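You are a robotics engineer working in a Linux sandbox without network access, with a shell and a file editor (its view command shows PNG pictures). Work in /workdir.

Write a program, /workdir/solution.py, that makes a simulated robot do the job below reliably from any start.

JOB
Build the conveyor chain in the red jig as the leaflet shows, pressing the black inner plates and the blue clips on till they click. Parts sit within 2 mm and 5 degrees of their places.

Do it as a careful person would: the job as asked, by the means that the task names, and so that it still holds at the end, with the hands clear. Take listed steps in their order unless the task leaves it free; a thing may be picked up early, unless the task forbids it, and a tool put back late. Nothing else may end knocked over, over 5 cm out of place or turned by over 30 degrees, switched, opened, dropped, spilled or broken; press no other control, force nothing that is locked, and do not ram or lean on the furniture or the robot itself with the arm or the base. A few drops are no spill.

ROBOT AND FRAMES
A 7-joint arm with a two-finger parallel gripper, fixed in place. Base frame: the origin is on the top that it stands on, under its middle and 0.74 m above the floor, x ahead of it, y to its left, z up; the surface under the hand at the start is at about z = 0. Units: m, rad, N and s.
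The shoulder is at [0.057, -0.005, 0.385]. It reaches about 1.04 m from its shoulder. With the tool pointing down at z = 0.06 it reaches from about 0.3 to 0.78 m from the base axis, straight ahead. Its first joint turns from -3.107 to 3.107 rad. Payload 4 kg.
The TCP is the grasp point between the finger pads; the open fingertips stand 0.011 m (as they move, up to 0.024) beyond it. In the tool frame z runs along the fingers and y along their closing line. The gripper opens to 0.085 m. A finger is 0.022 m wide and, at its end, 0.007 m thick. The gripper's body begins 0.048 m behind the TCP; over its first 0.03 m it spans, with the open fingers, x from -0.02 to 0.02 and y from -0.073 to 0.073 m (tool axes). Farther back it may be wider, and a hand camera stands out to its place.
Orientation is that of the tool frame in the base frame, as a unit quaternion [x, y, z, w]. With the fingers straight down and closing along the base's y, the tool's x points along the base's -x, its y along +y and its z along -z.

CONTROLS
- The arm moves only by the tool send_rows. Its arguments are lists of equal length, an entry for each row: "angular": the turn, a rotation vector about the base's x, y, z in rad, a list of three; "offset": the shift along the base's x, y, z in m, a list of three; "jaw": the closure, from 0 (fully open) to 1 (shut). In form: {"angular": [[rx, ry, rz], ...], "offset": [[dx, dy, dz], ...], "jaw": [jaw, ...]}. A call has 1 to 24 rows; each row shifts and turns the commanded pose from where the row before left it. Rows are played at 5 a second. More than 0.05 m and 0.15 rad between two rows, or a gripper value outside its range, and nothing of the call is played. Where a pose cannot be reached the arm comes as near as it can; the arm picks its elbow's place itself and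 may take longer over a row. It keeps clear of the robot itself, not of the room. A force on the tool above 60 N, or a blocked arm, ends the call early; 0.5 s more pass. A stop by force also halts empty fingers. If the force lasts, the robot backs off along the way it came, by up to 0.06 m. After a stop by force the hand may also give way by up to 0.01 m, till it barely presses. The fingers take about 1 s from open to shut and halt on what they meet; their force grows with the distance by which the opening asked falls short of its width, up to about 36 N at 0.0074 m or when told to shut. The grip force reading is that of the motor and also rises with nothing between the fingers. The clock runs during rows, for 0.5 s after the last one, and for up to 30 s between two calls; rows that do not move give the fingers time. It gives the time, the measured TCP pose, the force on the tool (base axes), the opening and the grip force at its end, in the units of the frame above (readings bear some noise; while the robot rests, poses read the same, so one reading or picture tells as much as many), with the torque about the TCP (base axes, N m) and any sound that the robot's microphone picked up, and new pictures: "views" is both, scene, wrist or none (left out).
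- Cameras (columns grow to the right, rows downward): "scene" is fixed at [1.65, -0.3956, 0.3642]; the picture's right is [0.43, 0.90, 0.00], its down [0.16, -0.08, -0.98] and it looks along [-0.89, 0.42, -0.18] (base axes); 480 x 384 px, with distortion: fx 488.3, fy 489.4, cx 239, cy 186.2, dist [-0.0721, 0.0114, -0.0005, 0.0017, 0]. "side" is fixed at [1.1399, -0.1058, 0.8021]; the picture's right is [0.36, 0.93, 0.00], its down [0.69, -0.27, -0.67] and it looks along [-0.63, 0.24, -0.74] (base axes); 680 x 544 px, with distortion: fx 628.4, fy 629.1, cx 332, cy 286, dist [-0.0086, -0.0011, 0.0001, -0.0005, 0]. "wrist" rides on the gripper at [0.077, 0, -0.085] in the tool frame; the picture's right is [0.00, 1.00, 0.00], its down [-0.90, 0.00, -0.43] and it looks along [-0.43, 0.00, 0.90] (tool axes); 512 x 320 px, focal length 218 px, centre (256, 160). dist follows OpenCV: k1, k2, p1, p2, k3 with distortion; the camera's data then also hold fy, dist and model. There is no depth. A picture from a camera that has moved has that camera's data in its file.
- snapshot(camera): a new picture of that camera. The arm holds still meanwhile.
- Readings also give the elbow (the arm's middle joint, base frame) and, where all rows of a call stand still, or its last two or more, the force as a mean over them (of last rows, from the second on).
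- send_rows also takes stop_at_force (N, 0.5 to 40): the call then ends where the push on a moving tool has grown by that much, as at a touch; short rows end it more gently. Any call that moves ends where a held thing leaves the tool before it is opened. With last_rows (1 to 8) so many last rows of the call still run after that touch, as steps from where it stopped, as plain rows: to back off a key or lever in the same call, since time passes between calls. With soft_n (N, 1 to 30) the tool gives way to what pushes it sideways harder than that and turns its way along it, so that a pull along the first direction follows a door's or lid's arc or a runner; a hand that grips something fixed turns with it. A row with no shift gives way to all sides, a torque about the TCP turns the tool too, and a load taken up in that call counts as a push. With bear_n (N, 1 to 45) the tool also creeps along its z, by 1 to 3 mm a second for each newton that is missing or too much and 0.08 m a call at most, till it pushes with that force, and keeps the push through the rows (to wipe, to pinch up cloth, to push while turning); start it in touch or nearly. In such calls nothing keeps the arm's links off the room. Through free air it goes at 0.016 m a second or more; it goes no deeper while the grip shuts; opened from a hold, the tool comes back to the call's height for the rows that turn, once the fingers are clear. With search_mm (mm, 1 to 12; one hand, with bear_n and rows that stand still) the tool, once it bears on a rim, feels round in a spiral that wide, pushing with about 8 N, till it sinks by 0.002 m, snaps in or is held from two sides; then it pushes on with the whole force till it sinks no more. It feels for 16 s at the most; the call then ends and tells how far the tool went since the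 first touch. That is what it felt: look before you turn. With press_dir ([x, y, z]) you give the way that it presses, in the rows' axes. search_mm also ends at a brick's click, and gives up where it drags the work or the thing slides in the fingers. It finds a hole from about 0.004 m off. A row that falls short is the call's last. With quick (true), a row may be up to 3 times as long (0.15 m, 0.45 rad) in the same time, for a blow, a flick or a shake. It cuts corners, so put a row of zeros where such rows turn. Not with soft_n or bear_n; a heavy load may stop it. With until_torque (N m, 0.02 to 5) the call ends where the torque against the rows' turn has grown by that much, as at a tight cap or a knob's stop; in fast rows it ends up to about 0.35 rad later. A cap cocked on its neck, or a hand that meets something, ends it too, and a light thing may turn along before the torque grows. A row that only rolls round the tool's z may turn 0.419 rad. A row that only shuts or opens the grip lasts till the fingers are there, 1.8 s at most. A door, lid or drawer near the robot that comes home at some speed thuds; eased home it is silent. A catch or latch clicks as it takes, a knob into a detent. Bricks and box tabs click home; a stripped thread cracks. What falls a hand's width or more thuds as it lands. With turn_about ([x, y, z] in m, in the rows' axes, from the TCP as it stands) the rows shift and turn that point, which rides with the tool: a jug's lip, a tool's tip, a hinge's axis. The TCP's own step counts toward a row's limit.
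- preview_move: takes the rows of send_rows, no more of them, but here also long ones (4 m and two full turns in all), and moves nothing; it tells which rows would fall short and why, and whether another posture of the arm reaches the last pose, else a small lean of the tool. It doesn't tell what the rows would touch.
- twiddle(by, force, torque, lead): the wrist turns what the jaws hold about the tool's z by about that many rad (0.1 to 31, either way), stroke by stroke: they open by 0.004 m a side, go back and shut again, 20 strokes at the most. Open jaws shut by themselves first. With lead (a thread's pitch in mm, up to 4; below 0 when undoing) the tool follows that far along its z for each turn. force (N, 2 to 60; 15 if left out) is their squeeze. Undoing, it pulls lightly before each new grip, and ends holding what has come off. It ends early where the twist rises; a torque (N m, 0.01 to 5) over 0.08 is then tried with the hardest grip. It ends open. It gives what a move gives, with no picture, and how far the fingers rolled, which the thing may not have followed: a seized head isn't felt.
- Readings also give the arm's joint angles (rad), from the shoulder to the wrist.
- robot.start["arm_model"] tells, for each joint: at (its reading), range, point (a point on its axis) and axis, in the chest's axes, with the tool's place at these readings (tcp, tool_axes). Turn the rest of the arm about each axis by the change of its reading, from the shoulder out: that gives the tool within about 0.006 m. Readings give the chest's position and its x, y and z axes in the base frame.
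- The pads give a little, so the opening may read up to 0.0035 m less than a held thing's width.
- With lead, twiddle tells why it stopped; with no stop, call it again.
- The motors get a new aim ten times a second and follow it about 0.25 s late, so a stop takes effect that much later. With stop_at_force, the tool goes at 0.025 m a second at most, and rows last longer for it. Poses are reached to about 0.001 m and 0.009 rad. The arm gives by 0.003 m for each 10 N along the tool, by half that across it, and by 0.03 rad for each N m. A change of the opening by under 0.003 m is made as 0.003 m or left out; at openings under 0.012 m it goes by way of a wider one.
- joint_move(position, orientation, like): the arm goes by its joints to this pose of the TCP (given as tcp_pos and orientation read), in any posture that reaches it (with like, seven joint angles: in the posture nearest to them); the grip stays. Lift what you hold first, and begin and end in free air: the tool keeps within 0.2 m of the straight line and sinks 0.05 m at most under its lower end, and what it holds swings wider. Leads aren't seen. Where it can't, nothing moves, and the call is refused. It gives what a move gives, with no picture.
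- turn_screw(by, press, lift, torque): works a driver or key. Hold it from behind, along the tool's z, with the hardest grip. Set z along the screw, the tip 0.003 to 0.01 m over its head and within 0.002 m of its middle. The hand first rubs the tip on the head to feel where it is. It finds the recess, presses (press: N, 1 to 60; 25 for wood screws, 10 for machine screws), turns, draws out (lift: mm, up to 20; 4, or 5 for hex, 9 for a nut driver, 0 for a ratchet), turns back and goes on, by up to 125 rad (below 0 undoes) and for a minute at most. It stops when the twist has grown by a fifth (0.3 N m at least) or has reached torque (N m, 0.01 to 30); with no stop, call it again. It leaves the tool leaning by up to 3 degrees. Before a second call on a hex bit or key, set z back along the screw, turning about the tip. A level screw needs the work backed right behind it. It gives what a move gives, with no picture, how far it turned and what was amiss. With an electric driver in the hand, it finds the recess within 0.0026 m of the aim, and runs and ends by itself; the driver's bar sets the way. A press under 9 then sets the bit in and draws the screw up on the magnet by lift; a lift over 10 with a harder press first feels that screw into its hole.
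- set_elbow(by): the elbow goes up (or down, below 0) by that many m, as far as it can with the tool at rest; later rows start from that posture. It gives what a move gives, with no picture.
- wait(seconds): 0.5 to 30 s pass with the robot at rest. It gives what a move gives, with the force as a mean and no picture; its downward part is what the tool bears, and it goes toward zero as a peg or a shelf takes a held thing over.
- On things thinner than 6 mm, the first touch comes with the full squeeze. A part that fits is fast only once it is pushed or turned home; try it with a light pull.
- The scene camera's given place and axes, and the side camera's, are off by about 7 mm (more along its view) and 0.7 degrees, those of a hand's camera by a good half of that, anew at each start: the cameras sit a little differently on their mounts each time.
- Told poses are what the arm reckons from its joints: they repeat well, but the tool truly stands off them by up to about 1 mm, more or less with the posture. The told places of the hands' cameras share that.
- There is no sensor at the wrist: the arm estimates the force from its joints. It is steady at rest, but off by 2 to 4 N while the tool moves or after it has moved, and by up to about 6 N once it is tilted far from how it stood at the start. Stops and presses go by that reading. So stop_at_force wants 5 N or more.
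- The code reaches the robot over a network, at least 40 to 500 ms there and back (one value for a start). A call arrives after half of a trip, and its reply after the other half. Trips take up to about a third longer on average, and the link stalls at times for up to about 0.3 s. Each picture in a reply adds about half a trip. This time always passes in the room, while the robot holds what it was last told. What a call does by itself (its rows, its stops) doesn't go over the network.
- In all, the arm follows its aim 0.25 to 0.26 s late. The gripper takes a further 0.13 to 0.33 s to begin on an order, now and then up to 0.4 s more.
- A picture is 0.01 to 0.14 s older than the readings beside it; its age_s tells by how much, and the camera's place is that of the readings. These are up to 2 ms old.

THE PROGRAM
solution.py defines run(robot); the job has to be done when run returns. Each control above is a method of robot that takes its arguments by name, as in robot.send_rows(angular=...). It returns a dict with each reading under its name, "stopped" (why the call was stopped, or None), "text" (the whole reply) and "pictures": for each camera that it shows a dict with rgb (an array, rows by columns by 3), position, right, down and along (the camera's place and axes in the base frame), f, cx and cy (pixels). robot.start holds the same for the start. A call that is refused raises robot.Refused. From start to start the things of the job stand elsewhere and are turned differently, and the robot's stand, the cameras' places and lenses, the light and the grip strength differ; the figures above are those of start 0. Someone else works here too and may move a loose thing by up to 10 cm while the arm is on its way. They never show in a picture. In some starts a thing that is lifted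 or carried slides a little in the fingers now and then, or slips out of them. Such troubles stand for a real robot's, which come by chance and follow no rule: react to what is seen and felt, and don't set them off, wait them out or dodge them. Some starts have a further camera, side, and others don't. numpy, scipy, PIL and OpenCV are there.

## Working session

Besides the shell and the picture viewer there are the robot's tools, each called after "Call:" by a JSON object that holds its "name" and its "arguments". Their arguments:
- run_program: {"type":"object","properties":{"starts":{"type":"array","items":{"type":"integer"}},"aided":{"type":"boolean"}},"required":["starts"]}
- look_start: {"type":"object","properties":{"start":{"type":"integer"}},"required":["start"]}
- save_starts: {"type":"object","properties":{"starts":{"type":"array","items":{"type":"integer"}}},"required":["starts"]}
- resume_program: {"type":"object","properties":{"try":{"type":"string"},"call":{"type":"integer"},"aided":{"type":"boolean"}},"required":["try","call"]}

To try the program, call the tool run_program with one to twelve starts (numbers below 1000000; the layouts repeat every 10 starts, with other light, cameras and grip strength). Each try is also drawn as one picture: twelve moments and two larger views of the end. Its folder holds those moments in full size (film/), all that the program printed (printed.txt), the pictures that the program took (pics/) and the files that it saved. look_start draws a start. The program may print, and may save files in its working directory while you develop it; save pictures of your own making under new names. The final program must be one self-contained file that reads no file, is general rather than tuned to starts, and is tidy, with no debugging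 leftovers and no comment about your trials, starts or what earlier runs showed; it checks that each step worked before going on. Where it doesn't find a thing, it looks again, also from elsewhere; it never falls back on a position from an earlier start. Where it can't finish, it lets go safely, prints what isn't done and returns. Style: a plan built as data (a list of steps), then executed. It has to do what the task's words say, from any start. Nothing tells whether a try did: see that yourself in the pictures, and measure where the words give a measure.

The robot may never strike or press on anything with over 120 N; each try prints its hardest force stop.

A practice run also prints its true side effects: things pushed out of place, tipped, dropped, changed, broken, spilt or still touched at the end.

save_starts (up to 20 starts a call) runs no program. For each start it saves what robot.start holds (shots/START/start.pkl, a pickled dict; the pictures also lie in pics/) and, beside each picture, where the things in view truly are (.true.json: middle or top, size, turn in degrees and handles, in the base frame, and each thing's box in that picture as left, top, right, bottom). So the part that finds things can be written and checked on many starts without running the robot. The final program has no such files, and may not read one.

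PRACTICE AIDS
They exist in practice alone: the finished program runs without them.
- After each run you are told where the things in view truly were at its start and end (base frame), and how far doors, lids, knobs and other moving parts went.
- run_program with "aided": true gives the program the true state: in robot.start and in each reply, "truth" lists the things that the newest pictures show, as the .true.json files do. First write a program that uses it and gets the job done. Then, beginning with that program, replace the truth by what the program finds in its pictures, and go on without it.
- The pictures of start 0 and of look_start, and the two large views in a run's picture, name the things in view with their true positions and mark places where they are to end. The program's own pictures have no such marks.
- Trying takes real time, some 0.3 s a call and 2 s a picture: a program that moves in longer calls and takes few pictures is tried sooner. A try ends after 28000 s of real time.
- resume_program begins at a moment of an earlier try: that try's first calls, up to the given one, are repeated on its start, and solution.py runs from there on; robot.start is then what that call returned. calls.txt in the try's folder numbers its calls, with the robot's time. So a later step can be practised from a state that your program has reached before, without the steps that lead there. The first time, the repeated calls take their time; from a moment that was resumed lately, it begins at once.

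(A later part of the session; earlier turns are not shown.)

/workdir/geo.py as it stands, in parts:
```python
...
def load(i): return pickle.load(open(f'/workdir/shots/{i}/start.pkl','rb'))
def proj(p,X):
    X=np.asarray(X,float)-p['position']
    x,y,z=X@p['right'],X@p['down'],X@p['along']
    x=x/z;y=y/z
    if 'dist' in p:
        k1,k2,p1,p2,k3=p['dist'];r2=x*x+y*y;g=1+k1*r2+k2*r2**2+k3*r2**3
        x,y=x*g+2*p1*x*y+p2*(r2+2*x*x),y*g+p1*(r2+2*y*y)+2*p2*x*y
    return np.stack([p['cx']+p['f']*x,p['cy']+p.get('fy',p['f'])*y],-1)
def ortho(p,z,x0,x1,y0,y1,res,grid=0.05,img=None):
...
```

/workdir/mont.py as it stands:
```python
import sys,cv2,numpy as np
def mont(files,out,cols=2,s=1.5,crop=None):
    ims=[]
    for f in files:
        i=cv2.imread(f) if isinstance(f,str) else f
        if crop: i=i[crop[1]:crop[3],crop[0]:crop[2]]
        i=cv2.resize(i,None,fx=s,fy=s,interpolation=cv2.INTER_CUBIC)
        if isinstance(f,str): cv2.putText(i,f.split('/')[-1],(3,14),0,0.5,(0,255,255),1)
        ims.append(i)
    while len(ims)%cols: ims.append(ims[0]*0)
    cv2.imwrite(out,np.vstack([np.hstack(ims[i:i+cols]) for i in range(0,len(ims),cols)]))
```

Call:
{"name": "run_program", "arguments": {"starts": [0], "aided": true}}

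```text
start 0: the program ran to its end; ended at 381 s after 226 calls; force stops 1, the hardest at 60 N; side effects: none; picture: runs/006_start0/film.png
truly, at the start (base frame, m): pin link middle [0.414, 0.047, 0.02], turned 176.0 degrees; outer plate middle [0.166, 0.126, 0.02], turned -1.0 degrees; pin link middle [0.715, 0.018, 0.02], turned -107.0 degrees; outer plate middle [0.169, 0.236, 0.02], turned -1.0 degrees; bush link middle [0.747, 0.313, 0.012], turned 0.0 degrees; bush link middle [0.787, 0.109, 0.012], turned 100.0 degrees; bush link middle [0.886, 0.21, 0.012], turned 41.0 degrees; nylon roller middle [0.395, 0.27, 0.008], turned -117.0 degrees; nylon roller middle [0.346, 0.341, 0.008], turned -15.0 degrees; nylon roller middle [0.642, 0.228, 0.008], turned -166.0 degrees; nylon roller middle [0.723, 0.249, 0.008], turned -95.0 degrees; nylon roller middle [0.549, 0.299, 0.008], turned 109.0 degrees; nylon roller middle [0.589, 0.372, 0.008], turned -138.0 degrees; push-on clip middle [0.168, 0.181, 0.019], turned -1.0 degrees; push-on clip middle [0.17, 0.291, 0.019], turned -1.0 degrees; inner plate middle [0.272, 0.124, 0.02], turned -1.0 degrees
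truly, at the end (base frame, m): pin link middle [0.45, 0.185, 0.032], turned 180.0 degrees; outer plate middle [0.166, 0.126, 0.02], turned -1.0 degrees; pin link middle [0.55, 0.185, 0.032], turned -180.0 degrees; outer plate middle [0.451, 0.185, 0.043], turned 0.0 degrees; bush link middle [0.4, 0.185, 0.028], turned 0.0 degrees; bush link middle [0.5, 0.185, 0.028], turned -180.0 degrees; bush link middle [0.886, 0.21, 0.012], turned 41.0 degrees; nylon roller middle [0.525, 0.185, 0.028], turned -118.0 degrees; nylon roller middle [0.425, 0.185, 0.028], turned -16.0 degrees; nylon roller middle [0.642, 0.228, 0.008], turned -166.0 degrees; nylon roller middle [0.723, 0.249, 0.008], turned -95.0 degrees; nylon roller middle [0.475, 0.185, 0.028], turned 106.0 degrees; nylon roller middle [0.376, 0.185, 0.028], turned -137.0 degrees; push-on clip middle [0.168, 0.181, 0.019], turned -1.0 degrees; push-on clip middle [0.45, 0.185, 0.047], turned 0.0 degrees; inner plate middle [0.272, 0.123, 0.02], turned -1.0 degrees
l  ['stops so far: 1, the hardest at 60 N']
     part bottom at 50.1
touch 0 0.001 z 0.0699 e [-0.5 -0.8  6.9] [  0.   0. -10.] F [0.3, 0.2, 1.7] [0.01, 0.26, 0.06] gap 0.0188 stopped in row 5: the force on the tool  ['stops so far: 1, the hardest at 60 N']
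     part bottom at 47.4
touch 0 -0.001 z 0.073 e [-0.6  0.1 10. ] [ 2.  0. -8.] F [1.5, 1.4, 0.1] [0.01, 0.06, 0.03] gap 0.0188 stopped in row 4: the force on the tool  ['stops so far: 1, the hardest at 60 N']
     part bottom at 50.5
touch 0 0 z 0.0724 e [-0.4 -0.6  9.4] [  0.   2. -10.] F [-0.3, -0.6, 0.8] [0.07, 0.08, -0.01] gap 0.0188 stopped in row 5: the force on the tool  ['stops so far: 1, the hardest at 60 N']
     part bottom at 49.9
     [('push-', [0.45, 0.185, 0.048], 0.0, 0)]
ptouch z 0.0727 e [-0.3 -0.4  6.2] [ 0.  2. -2.] F [-0.3, -0.2, 1.4] [0.08, 0.03, 0.11] gap 0.0 stopped in row 6: the force on the tool  ['stops so far: 1, the hardest at 60 N']
bear 10 z 0.0724 e [-0.1 -0.4 -0.3] [ 4.  0. -2.] F [-1.8, 0.0, 9.2] [0.1, 0.06, 0.11] gap 0.0  ['stops so far: 1, the hardest at 60 N']
bear 15 z 0.0722 e [-0.1 -0.3 -0.2] [4. 0. 0.] F [-3.3, -0.6, 15.5] [0.08, 0.11, 0.13] gap 0.0  ['stops so far: 1, the hardest at 60 N']
bear 20 z 0.0711 e [-0.2 -0.5 -1.1] [ 2. -2.  0.] F [-3.8, -1.3, 21.5] [-0.05, 0.4, 0.13] gap 0.0  ['heard: snap', 'stops so far: 1, the hardest at 60 N']
bear 25 z 0.071 e [-0.2 -0.4 -0.1] [ 2. -2.  0.] F [-4.8, -1.7, 25.9] [-0.08, 0.41, 0.13] gap 0.0  ['stops so far: 1, the hardest at 60 N']
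bear 30 z 0.071 e [-0.2 -0.3  0. ] [ 2. -2.  0.] F [-5.8, -2.2, 30.3] [-0.09, 0.44, 0.13] gap 0.0  ['stops so far: 1, the hardest at 60 N']
bear 35 z 0.0709 e [-0.2 -0.2 -0.1] [ 2. -2.  0.] F [-7.0, -2.9, 34.8] [-0.1, 0.46, 0.13] gap 0.0  ['stops so far: 1, the hardest at 60 N']
bear 40 z 0.0708 e [-0.2 -0.2 -0.1] [ 2. -2.  0.] F [-8.4, -3.7, 41.4] [-0.11, 0.51, 0.16] gap 0.0  ['stops so far: 1, the hardest at 60 N']
bear 45 z 0.0708 e [-0.1 -0.1  0. ] [ 2. -2.  2.] F [-9.5, -4.3, 45.7] [-0.13, 0.54, 0.18] gap 0.0  ['stops so far: 1, the hardest at 60 N']
     [('pin l', [0.45, 0.185, 0.032], 180.0, 0), ('pin l', [0.55, 0.185, 0.032], -180.0, 0), ('outer', [0.451, 0.185, 0.043], 0.0, 0), ('bush ', [0.4, 0.185, 0.028], 0.0, 0), ('bush ', [0.5, 0.185, 0.028], -180.0, 0), ('nylon', [0.525, 0.185, 0.028], -118.0, 0), ('nylon', [0.425, 0.185, 0.028], -16.0, 0), ('nylon', [0.475, 0.185, 0.028], 106.0, 0), ('nylon', [0.376, 0.185, 0.028], -137.0, 0), ('push-', [0.45, 0.185, 0.047], 0.0, 0)]
```

```bash
cd /workdir; cat runs/006_start0/printed.txt | sed 's/stopped in row.*/STOP/; s/  */ /g' | cut -c1-260 | head -85
```

```text
jm z 0.12 e [-0.3 0.4 0. ] [-4. 0. 4.] F [2.2, 0.6, -0.7] [-0.04, 0.35, 0.05] gap 0.0852 
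grip z 0.024 e [ 0.1 0.1 -0.2] [-4. 0. 2.] F [1.6, -1.4, -0.9] [0.22, 0.29, 0.12] gap 0.0248 
touch 0 0 z 0.04 e [-0.6 -0.1 7.8] [2. 0. 0.] F [0.7, 1.8, 0.8] [-0.24, 0.37, 0.09] gap 0.0248 STOP
 part bottom at 15.8
 [('pin l', [0.45, 0.185, 0.032], 180.0, 0)]
grip z 0.0243 e [-0.3 -0.6 0.1] [-1. 2. 0.] F [1.2, -0.5, -0.5] [0.08, 0.28, -0.03] gap 0.0252 
touch 0 0 z 0.04 e [-0.1 -1. 7.8] [0. 2. 4.] F [0.1, 1.1, 1.1] [-0.17, 0.2, -0.06] gap 0.0252 STOP
 part bottom at 15.8
 [('pin l', [0.45, 0.185, 0.032], 180.0, 0), ('pin l', [0.55, 0.185, 0.032], -180.0, 0)]
grip z 0.0255 e [-0.5 -0.8 -0.2] [ 3. -1. -1.] F [0.3, -0.4, 0.5] [0.12, 0.07, -0.1] gap 0.0648 
touch 0 0 z 0.0415 e [-0.4 -0.4 3.3] [-2. 2. -1.] F [-0.7, 0.0, 1.1] [-0.1, 0.02, 0.01] gap 0.0648 STOP
 part bottom at 15.8
touch 0.001 0 z 0.0414 e [-0.8 -0.6 3.2] [-0. 3. -1.] F [-0.3, 0.6, 0.2] [-0.17, 0.09, 0.1] gap 0.0648 STOP
 part bottom at 15.7
touch -0.001 0 z 0.0413 e [ 0.3 -0.3 3.1] [1. 1. 2.] F [1.0, -1.2, 6.3] [0.02, 0.57, 0.12] gap 0.0648 
 part bottom at 15.6
touch 0.002 0 z 0.0412 e [-1.8 -0.6 3. ] [1. 1. 2.] F [-1.6, 1.4, -0.7] [-0.06, 0.24, 0.11] gap 0.0648 STOP
 part bottom at 15.5
touch 0 -0.001 z 0.0412 e [-0.7 0.2 3. ] [ 1. 2. -1.] F [-1.4, 1.1, 6.1] [0.09, 0.35, 0.05] gap 0.0648 
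 part bottom at 15.5
touch 0 0.001 z 0.0414 e [-0.5 -1.1 3.2] [-2. 2. -1.] F [0.4, -1.8, 4.3] [0.03, 0.29, 0.08] gap 0.0648 
 part bottom at 15.7
touch 0 0 z 0.0411 e [-0.4 -0.5 2.9] [-0. 3. -1.] F [2.0, -1.4, 1.7] [0.14, 0.4, 0.15] gap 0.0648 STOP
 part bottom at 15.4
 [('pin l', [0.45, 0.185, 0.032], 179.0, 0), ('pin l', [0.55, 0.185, 0.032], -180.0, 0), ('bush ', [0.5, 0.185, 0.028], -180.0, 0)]
grip z 0.0266 e [ 0.6 -0.6 0.4] [ 2. 1. -2.] F [2.8, -1.3, 0.2] [0.02, 0.51, -0.08] gap 0.0248 
touch 0 0 z 0.043 e [ 0.3 -0.3 4.3] [ 0. 1. -2.] F [0.3, -0.3, 1.6] [-0.03, 0.25, 0.05] gap 0.0248 STOP
 part bottom at 16.8
 [('pin l', [0.45, 0.185, 0.032], -180.0, 0), ('pin l', [0.55, 0.185, 0.032], -180.0, 0), ('bush ', [0.4, 0.185, 0.028], 0.0, 0), ('bush ', [0.5, 0.185, 0.028], -180.0, 0)]
grip z 0.0269 e [-0.7 -0.1 0. ] [-4. 0. 0.] F [2.7, 1.6, -0.5] [-0.24, 0.58, -0.06] gap 0.0228 
touch 0 0 z 0.0467 e [-0.4 -0. 3.3] [-4. 0. 0.] F [3.0, -0.7, 1.9] [0.01, 0.47, 0.08] gap 0.0228 STOP
 part bottom at 19.8
touch 0 0.001 z 0.047 e [-0.8 -0.3 3.6] [-4. 0. 2.] F [-0.7, -1.2, 8.4] [-0.14, 0.31, -0.03] gap 0.0228 
 part bottom at 20.1
touch 0 -0.001 z 0.0669 e [-0.1 -0.4 23.5] [-4. 0. 0.] F [1.2, 0.4, 1.3] [-0.07, 0.33, 0.0] gap 0.0228 STOP
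 part bottom at 40.0
touch 0 0.002 z 0.0673 e [-0.4 0.6 23.9] [-2. 0. 0.] F [1.6, -1.7, 0.5] [0.29, 0.28, -0.09] gap 0.0228 STOP
 part bottom at 40.4
touch 0 0 z 0.0468 e [-0.7 -0.3 3.4] [-4. 0. 0.] F [1.3, 1.5, 0.8] [-0.24, 0.26, 0.11] gap 0.0228 STOP
 part bottom at 19.9
 [('nylon', [0.475, 0.184, 0.028], 109.0, 0)]
grip z 0.027 e [-0.3 -0.1 0.1] [-2. 0. 0.] F [1.1, -0.2, -0.8] [0.01, 0.24, 0.09] gap 0.0228 
touch 0 0 z 0.0471 e [-0.6 -0.2 3.7] [-2. 0. 2.] F [0.6, 0.5, 0.5] [-0.1, 0.23, 0.0] gap 0.0228 STOP
 part bottom at 20.2
 [('nylon', [0.524, 0.185, 0.028], -117.0, 0), ('nylon', [0.474, 0.184, 0.028], 108.0, 0)]
grip z 0.0266 e [-0.4 -0.2 -0.3] [-4. 0. 0.] F [0.1, 0.0, -1.0] [0.02, 0.0, 0.04] gap 0.0228 
touch 0 0 z 0.0659 e [-0.7 0.1 22.5] [-4. 2. 0.] F [0.9, 0.3, 0.3] [-0.08, 0.3, -0.02] gap 0.0228 STOP
 part bottom at 39.0
 [('nylon', [0.524, 0.185, 0.028], -117.0, 0), ('nylon', [0.425, 0.185, 0.028], -16.0, 0), ('nylon', [0.475, 0.184, 0.028], 108.0, 0)]
grip z 0.0268 e [-0.5 -0.6 -0.1] [-4. 2. 2.] F [1.8, -0.6, -1.6] [0.14, 0.2, -0.07] gap 0.0228 
touch 0 0 z 0.0474 e [-0.3 -0. 4. ] [-4. 2. 0.] F [1.7, -0.4, 1.2] [0.07, 0.29, 0.04] gap 0.0228 STOP
 part bottom at 20.5
 [('nylon', [0.524, 0.185, 0.028], -117.0, 0), ('nylon', [0.425, 0.185, 0.028], -16.0, 0), ('nylon', [0.475, 0.184, 0.028], 108.0, 0), ('nylon', [0.376, 0.185, 0.028], -137.0, 0)]
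grip z 0.0353 e [-0.6 -0.3 -0.4] [ 4. -0. 3.] F [1.2, -0.5, -0.4] [0.04, 0.24, 0.0] gap 0.0248 
touch 0 0 z 0.0575 e [-0.2 0.1 7.3] [-2. -2. -4.] F [1.6, 0.8, 0.4] [-0.15, 0.25, 0.11] gap 0.0248 STOP
 part bottom at 39.8
touch 0 0.001 z 0.0576 e [-0.4 -0.2 7.4] [-2. -2. -4.] F [0.5, 0.1, 1.5] [0.05, 0.09, 0.14] gap 0.0248 STOP
 part bottom at 39.9
touch 0 -0.001 z 0.0573 e [-0.4 0.5 7.1] [-2. -2. -4.] F [0.7, 0.4, -0.6] [-0.04, 0.14, -0.07] gap 0.0248 STOP
 part bottom at 39.6
touch 0 0 z 0.0576 e [-0.3 0.1 7.4] [-2. -2. -4.] F [0.2, -1.3, -0.3] [0.21, 0.15, -0.02] gap 0.0248 STOP
 part bottom at 39.9
 []
ptouch z 0.0655 e [-0.3 -0.5 5. ] [-2. -2. -4.] F [1.8, 0.4, -0.4] [-0.16, 0.41, 0.02] gap 0.0 STOP
bear 10 z 0.0652 e [-0.2 -0.3 -0.3] [-2. -2. -4.] F [-1.3, -0.6, 9.8] [-0.23, 0.45, 0.02] gap 0.0 
bear 15 z 0.065 e [-0.2 -0.2 -0.2] [-2. -2. -4.] F [-2.9, -1.4, 15.6] [-0.24, 0.51, -0.01] gap 0.0 
bear 20 z 0.064 e [-0.4 -0.4 -1. ] [-2. -2. -4.] F [-4.3, -3.4, 20.0] [-0.05, 0.59, 0.05] gap 0.0 ['heard: snap']
bear 25 z 0.064 e [-0.4 -0.4 0. ] [-2. -2. -4.] F [-5.5, -4.0, 24.4] [-0.07, 0.61, 0.04] gap 0.0 
bear 30 z 0.0639 e [-0.4 -0.3 -0.1] [-2. -2. -4.] F [-6.7, -4.5, 28.5] [-0.08, 0.63, 0.03] gap 0.0 
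bear 35 z 0.0639 e [-0.4 -0.2 0. ] [-2. -2. -4.] F [-8.5, -5.2, 34.6] [-0.11, 0.68, 0.03] gap 0.0 
bear 40 z 0.0638 e [-0.4 -0.2 -0.1] [-4. -4. -4.] F [-10.3, -6.2, 40.6] [-0.11, 0.7, 0.03] gap 0.0 
bear 45 z 0.0638 e [-0.4 -0.1 0. ] [-4. -4. -6.] F [-11.5, -6.7, 44.8] [-0.11, 0.73, 0.02] gap 0.0 
go z 0.0311 e [-0.3 -0.1 -6. ] [-2. 4. -5.] F [1.7, -0.4, -0.9] [0.11, 0.35, 0.03] gap 0.0444 STOP
grip z 0.0371 e [-1. -0.4 -0. ] [-2. 4. -5.] F [0.4, 0.3, -1.9] [-0.04, 0.11, 0.03] gap 0.0248 ['stops so far: 1, the hardest at 60 N']
touch 0 0 z 0.0568 e [-0.8 0. 5.2] [-2. 2. -6.] F [-0.4, -0.9, 0.8] [0.17, 0.12, 0.15] gap 0.0248 STOP
 part bottom at 37.7
 []
ptouch z 0.0657 e [-0.2 0.2 5.2] [-4. 2. -6.] F [1.4, 0.2, 0.0] [0.06, 0.24, 0.09] gap 0.0 STOP
bear 10 z 0.0653 e [-0.2 0.1 -0.4] [-2. 0. -6.] F [-0.8, 0.3, 11.1] [0.04, 0.25, 0.09] gap 0.0 ['stops so far: 1, the hardest at 60 N']
bear 15 z 0.0652 e [-0.1 0.2 -0.1] [-2. 0. -6.] F [-1.7, -0.2, 15.8] [0.03, 0.28, 0.1] gap 0.0 ['stops so far: 1, the hardest at 60 N']
bear 20 z 0.0642 e [-0.6 0.2 -1. ] [-2. 2. -6.] F [-4.2, -1.5, 19.7] [0.17, 0.07, 0.0] gap 0.0 ['heard: snap', 'stops so far: 1, the hardest at 60 N']
bear 25 z 0.0642 e [-0.6 0.2 0. ] [-2. 0. -6.] F [-4.5, -2.1, 24.3] [0.14, 0.1, 0.01] gap 0.0 ['stops so far: 1, the hardest at 60 N']
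bear 30 z 0.0641 e [-0.6 0.3 -0.1] [-2. 0. -6.] F [-5.9, -2.8, 31.2] [0.11, 0.12, 0.02] gap 0.0 ['stops so far: 1, the hardest at 60 N']
bear 35 z 0.064 e [-0.6 0.4 -0.1] [-2. 0. -4.] F [-6.8, -3.4, 36.1] [0.08, 0.15, 0.03] gap 0.0 ['stops so far: 1, the hardest at 60 N']
bear 40 z 0.064 e [-0.6 0.5 0. ] [-2. 0. -4.] F [-7.8, -3.8, 40.7] [0.1, 0.16, 0.04] gap 0.0 ['stops so far: 1, the hardest at 60 N']
```

```bash
cd /workdir; cat runs/006_start0/printed.txt | sed 's/stopped in row.*/STOP/; s/  */ /g; s/\[.stops so far.*//' | cut -c1-200 | sed -n '86,103p'; python3 -c "
import pickle
from mont import *
log=pickle.load(open('runs/006_start0/log.pkl','rb'))
ims=[(t,r['pictures']['wrist']['rgb'][...,::-1].copy()) for t,r in log if 'wrist' in r.get('pictures',{})]
print(len(ims),[i for i,(t,_) in enumerate(ims) if t=='ptouch'])
mont([ims[i][1] for i in (26,29,53,54,62,64,71,72,82,83,91,93)],'tmp/a.png',4,1.6,(116,40,396,290))
"
```

```text
bear 45 z 0.0639 e [-0.6 0.5 -0.1] [-2. 0. -4.] F [-8.5, -4.1, 45.3] [0.08, 0.19, 0.04] gap 0.0 
grip z 0.0337 e [ 0. 0.2 -4. ] [-1. 1. -3.] F [-0.4, 0.1, 38.9] [-0.16, -0.04, 0.11] gap 0.0248 
touch 0 0 z 0.0563 e [-0.2 -0.1 0.1] [-6. 3. -1.] F [1.5, 1.0, 1.5] [-0.06, 0.38, 0.29] gap 0.0248 STOP
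 part bottom at 36.6
touch 0 0.001 z 0.0562 e [-0.6 -0.5 -0. ] [-6. 5. -1.] F [0.1, -0.3, -1.0] [0.1, -0.01, 0.04] gap 0.0248 
 part bottom at 36.5
touch 0 -0.001 z 0.0567 e [-0.4 -0.2 0.5] [-4. 3. -1.] F [2.7, 2.4, -0.4] [0.15, 0.3, 0.17] gap 0.0248 
 part bottom at 37.0
touch 0 0 z 0.057 e [-0.3 -0.5 0.8] [-6. 5. -1.] F [0.8, -0.4, -0.1] [0.23, 0.1, 0.09] gap 0.0248 
 part bottom at 37.3
 [('outer', [0.45, 0.184, 0.043], 0.0, 0)]
grip z 0.0414 e [-0.9 -0.3 0.9] [-6. 6. -5.] F [0.6, -1.5, -1.0] [0.27, 0.03, 0.21] gap 0.0188 
touch 0 0 z 0.0726 e [-0.8 -0.6 9.6] [ 0. 2. -10.] F [-0.6, -0.9, 2.3] [0.21, -0.12, 0.21] gap 0.0188 STOP
 part bottom at 50.1
touch 0 0.001 z 0.0699 e [-0.5 -0.8 6.9] [ 0. 0. -10.] F [0.3, 0.2, 1.7] [0.01, 0.26, 0.06] gap 0.0188 STOP
 part bottom at 47.4
touch 0 -0.001 z 0.073 e [-0.6 0.1 10. ] [ 2. 0. -8.] F [1.5, 1.4, 0.1] [0.01, 0.06, 0.03] gap 0.0188 STOP
 part bottom at 50.5
93 [63, 69, 91]Traceback (most recent call last):
  File "<string>", line 7, in <module>
    mont([ims[i][1] for i in (26,29,53,54,62,64,71,72,82,83,91,93)],'tmp/a.png',4,1.6,(116,40,396,290))
          ~~~^^^
IndexError: list index out of range
```

View /workdir/tmp/a.png

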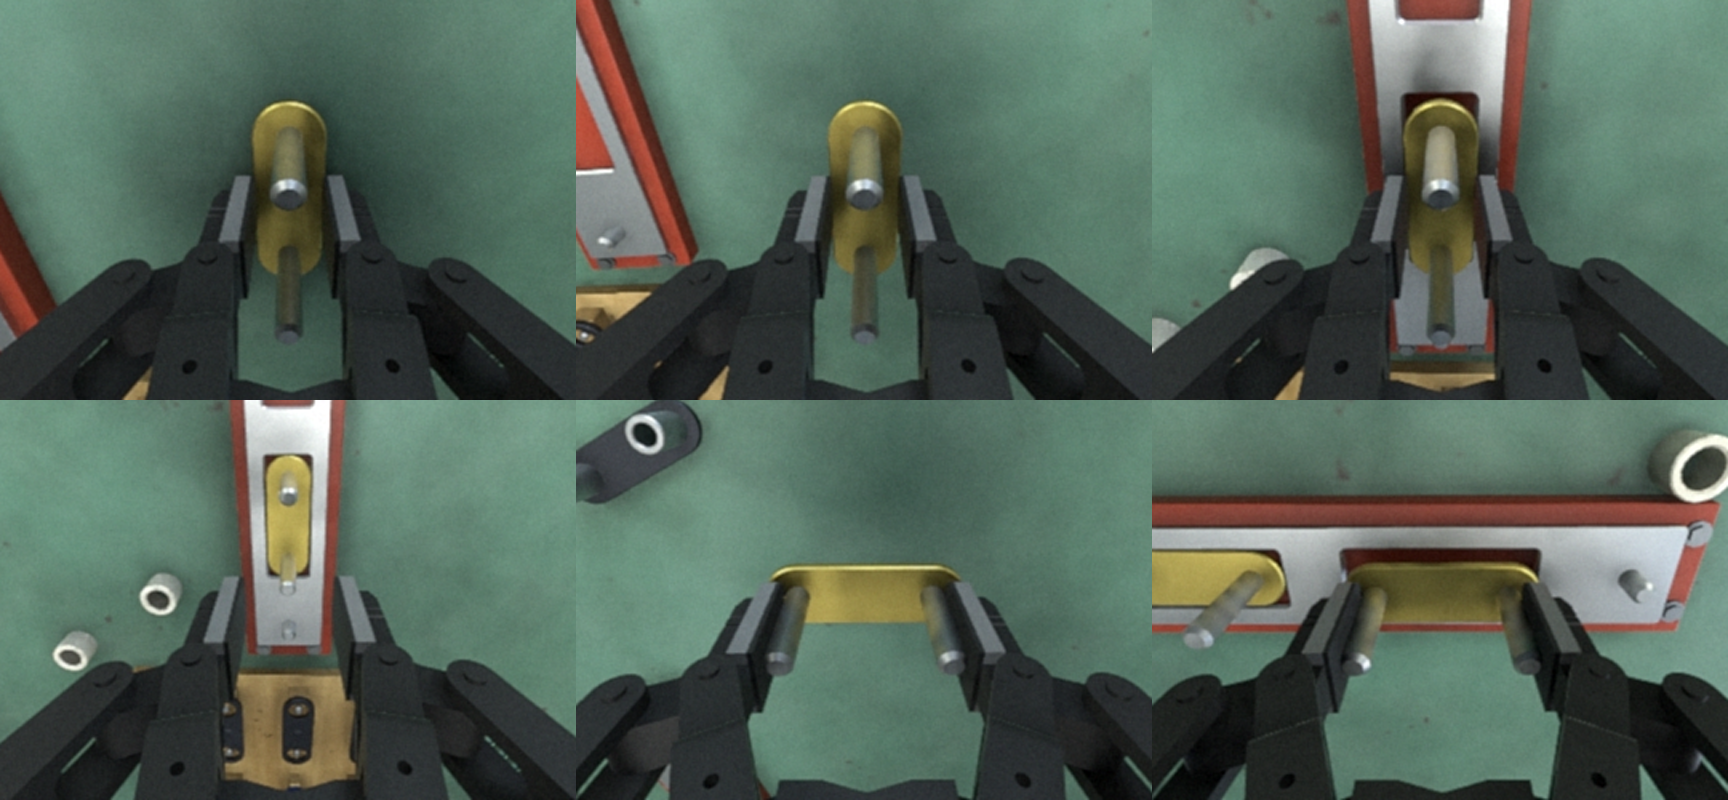

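```bash
cd /workdir
python3 -c "
import pickle
from mont import *
log=pickle.load(open('runs/006_start0/log.pkl','rb'))
ims=[(t,r['pictures']['wrist']['rgb'][...,::-1].copy()) for t,r in log if 'wrist' in r.get('pictures',{})]
mont([ims[i][1] for i in (25,29,52,53,54,62,64,71,72,80,82,92)],'tmp/a.png',4,1.6,(116,40,396,290))
"
```

```text
(no output)
```

View /workdir/tmp/a.png

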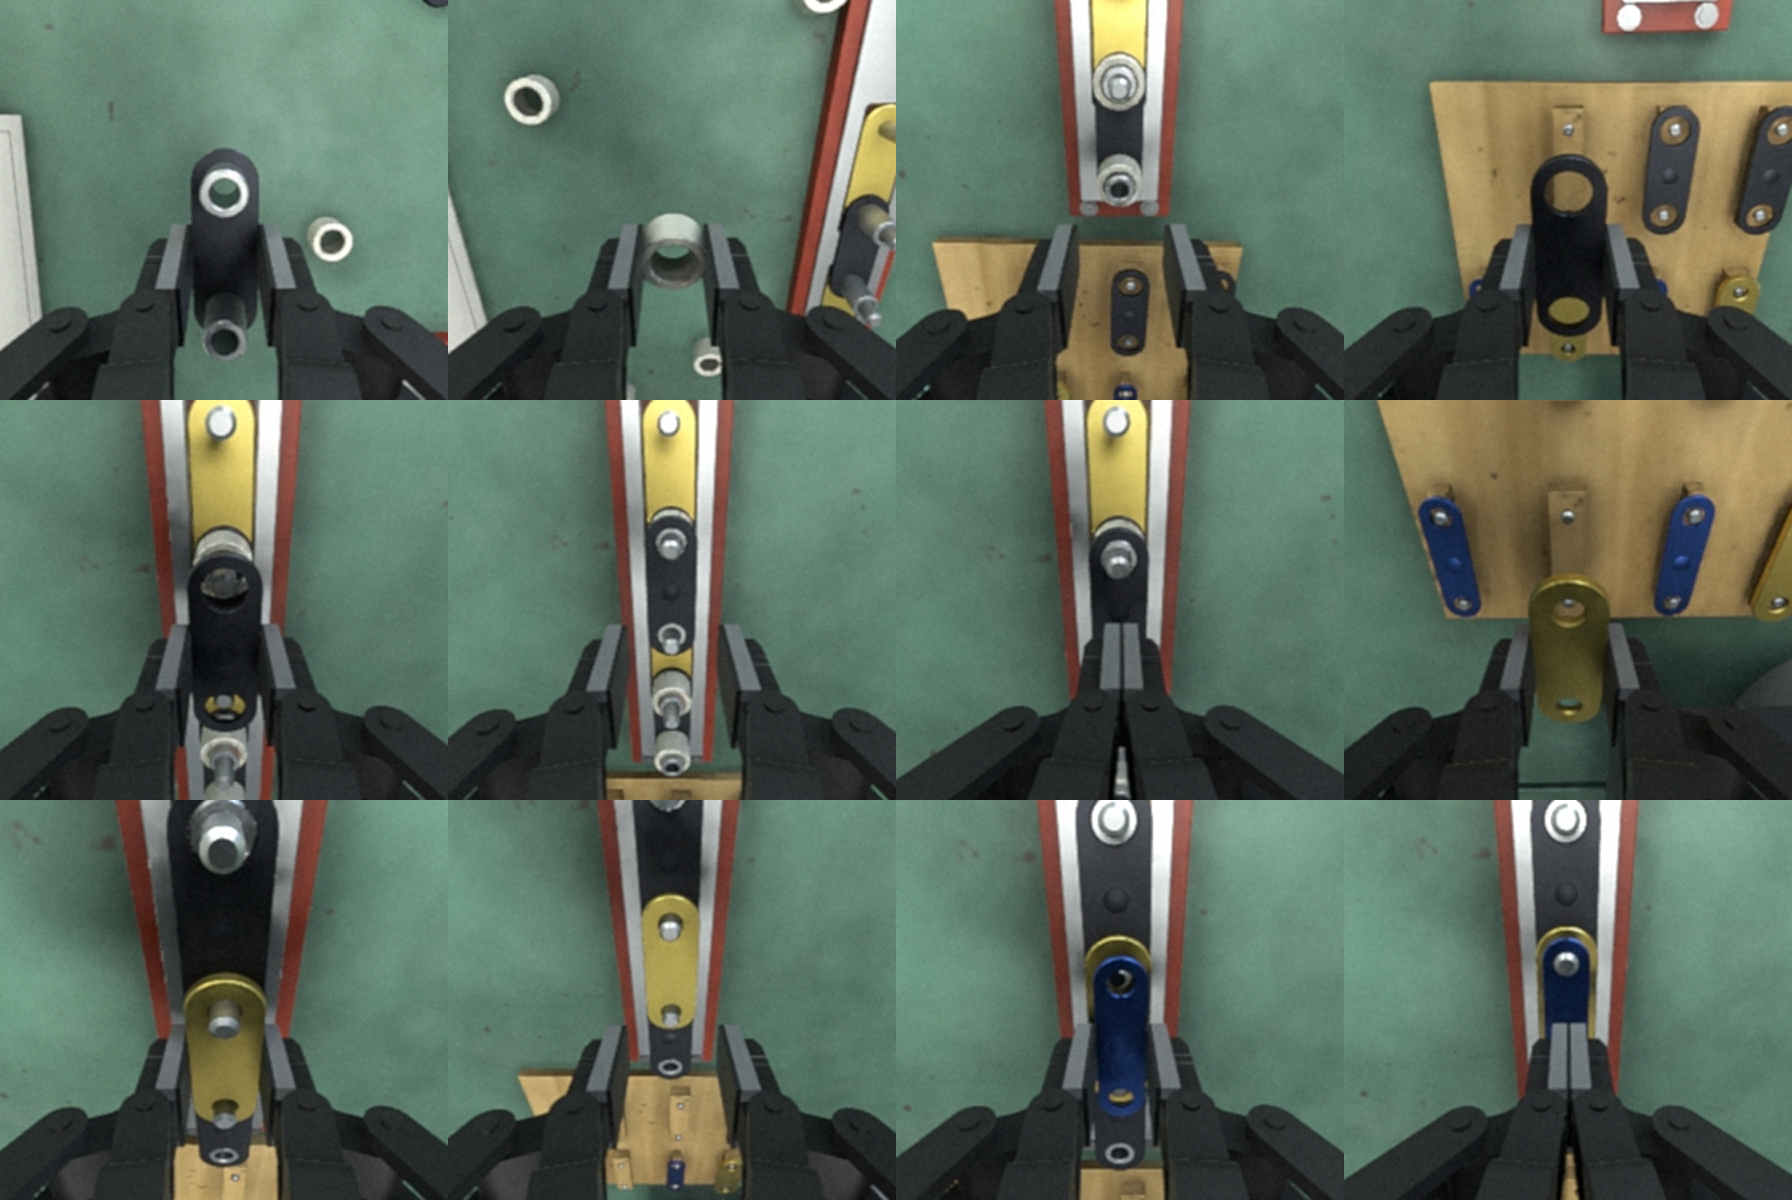

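```bash
cd /workdir
python3 - <<'E'
from geo import *
from mont import *
import numpy as np
np.set_printoptions(precision=3,suppress=True)
def ray(p,u):
    K=np.array([[p['f'],0,p['cx']],[0,p.get('fy',p['f']),p['cy']],[0,0,1]])
    n=cv2.undistortPoints(np.array([[u]],float),K,p['dist'])[0,0]
    return p['right']*n[0]+p['down']*n[1]+p['along']
def onz(p,u,z=0): d=ray(p,u);return p['position']+d*(z-p['position'][2])/d[2]
p=load(4)['pictures']['side']
BL,BR=onz(p,(371,174)),onz(p,(500,311));e=(BR-BL)/np.linalg.norm(BR-BL);n=np.array([-e[1],e[0],0])
print(BL,BR,np.linalg.norm(BR-BL))
for u,B in (((442,46),BL),((598,181),BR)):
    d=ray(p,u);T=p['position']+d*((B-p['position'])@e)/(d@e);print('top back',(T-B)@n,'z',T[2])
print('foot',(onz(p,(574,271))-BR)@n,'wall',(onz(p,(680,340))-BR)@n,(onz(p,(620,292))-BR)@n,'table edge',(onz(p,(240,540))-BR)@n,(onz(p,(130,345))-BR)@n)
log=pickle.load(open('runs/006_start0/log.pkl','rb'))
W=[r['pictures']['wrist'] for t,r in log if 'wrist' in r.get('pictures',{})]
l4=pickle.load(open('runs/004_start0/log.pkl','rb'))
w=dict(l4[-1][1]['pictures']['wrist']);w['position']=w['position']+w['down']*0.0038+w['along']*0
w2=dict(W[81]);w2['position']=w2['position']+w2['down']*0.0038
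for q in (w,w2):
    a=0.0056;q['along'],q['down']=q['along']-a*q['down'],q['down']+a*q['along']
a=ortho(w,0.006,0.10,0.34,0.08,0.34,0.0004,0.02);b=ortho(w2,0.018,0.10,0.34,0.08,0.34,0.0004,0.02)
mont([a,b],'tmp/a.png',2,1)
s=load(4);p=s['pictures']['scene'];im=cv2.resize(p['rgb'][0:110,170:290,::-1],None,fx=5,fy=5,interpolation=cv2.INTER_CUBIC)
out=[]
for i,c in ((4,'side'),(6,'scene'),(1,'side')):
    s=load(i);p=s['pictures'][c];t=np.array(s['tcp_pos']);ys=np.arange(0.14,-0.14,-0.0006);zs=np.arange(0.26,-0.04,-0.0006)
    X=t+np.stack(np.broadcast_arrays(ys[None,:],0,zs[:,None]),-1);uv=proj(p,X).astype(np.float32)
    im=cv2.remap(np.ascontiguousarray(p['rgb'][...,::-1]),uv[...,0],uv[...,1],cv2.INTER_CUBIC)
    for z in np.arange(0,0.25,0.05):
        for y in np.arange(-.1,.11,.05): cv2.circle(im,(int((.14-y)/.0006),int((.26-z)/.0006)),2,(0,255,255),-1)
    out.append(im)
mont(out,'tmp/b.png',3,1)
E
```

```text
[0.515 0.179 0.   ] [ 0.816 -0.109  0.   ] 0.4170398210173406
top back 0.15124663966659135 z 0.2599366881071261
top back 0.14761994979207282 z 0.25844166186168993
foot 0.17970965322526006 wall 0.23061114775805844 0.2175953338170281 table edge -0.6046633355585517 -0.602043744946594
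```

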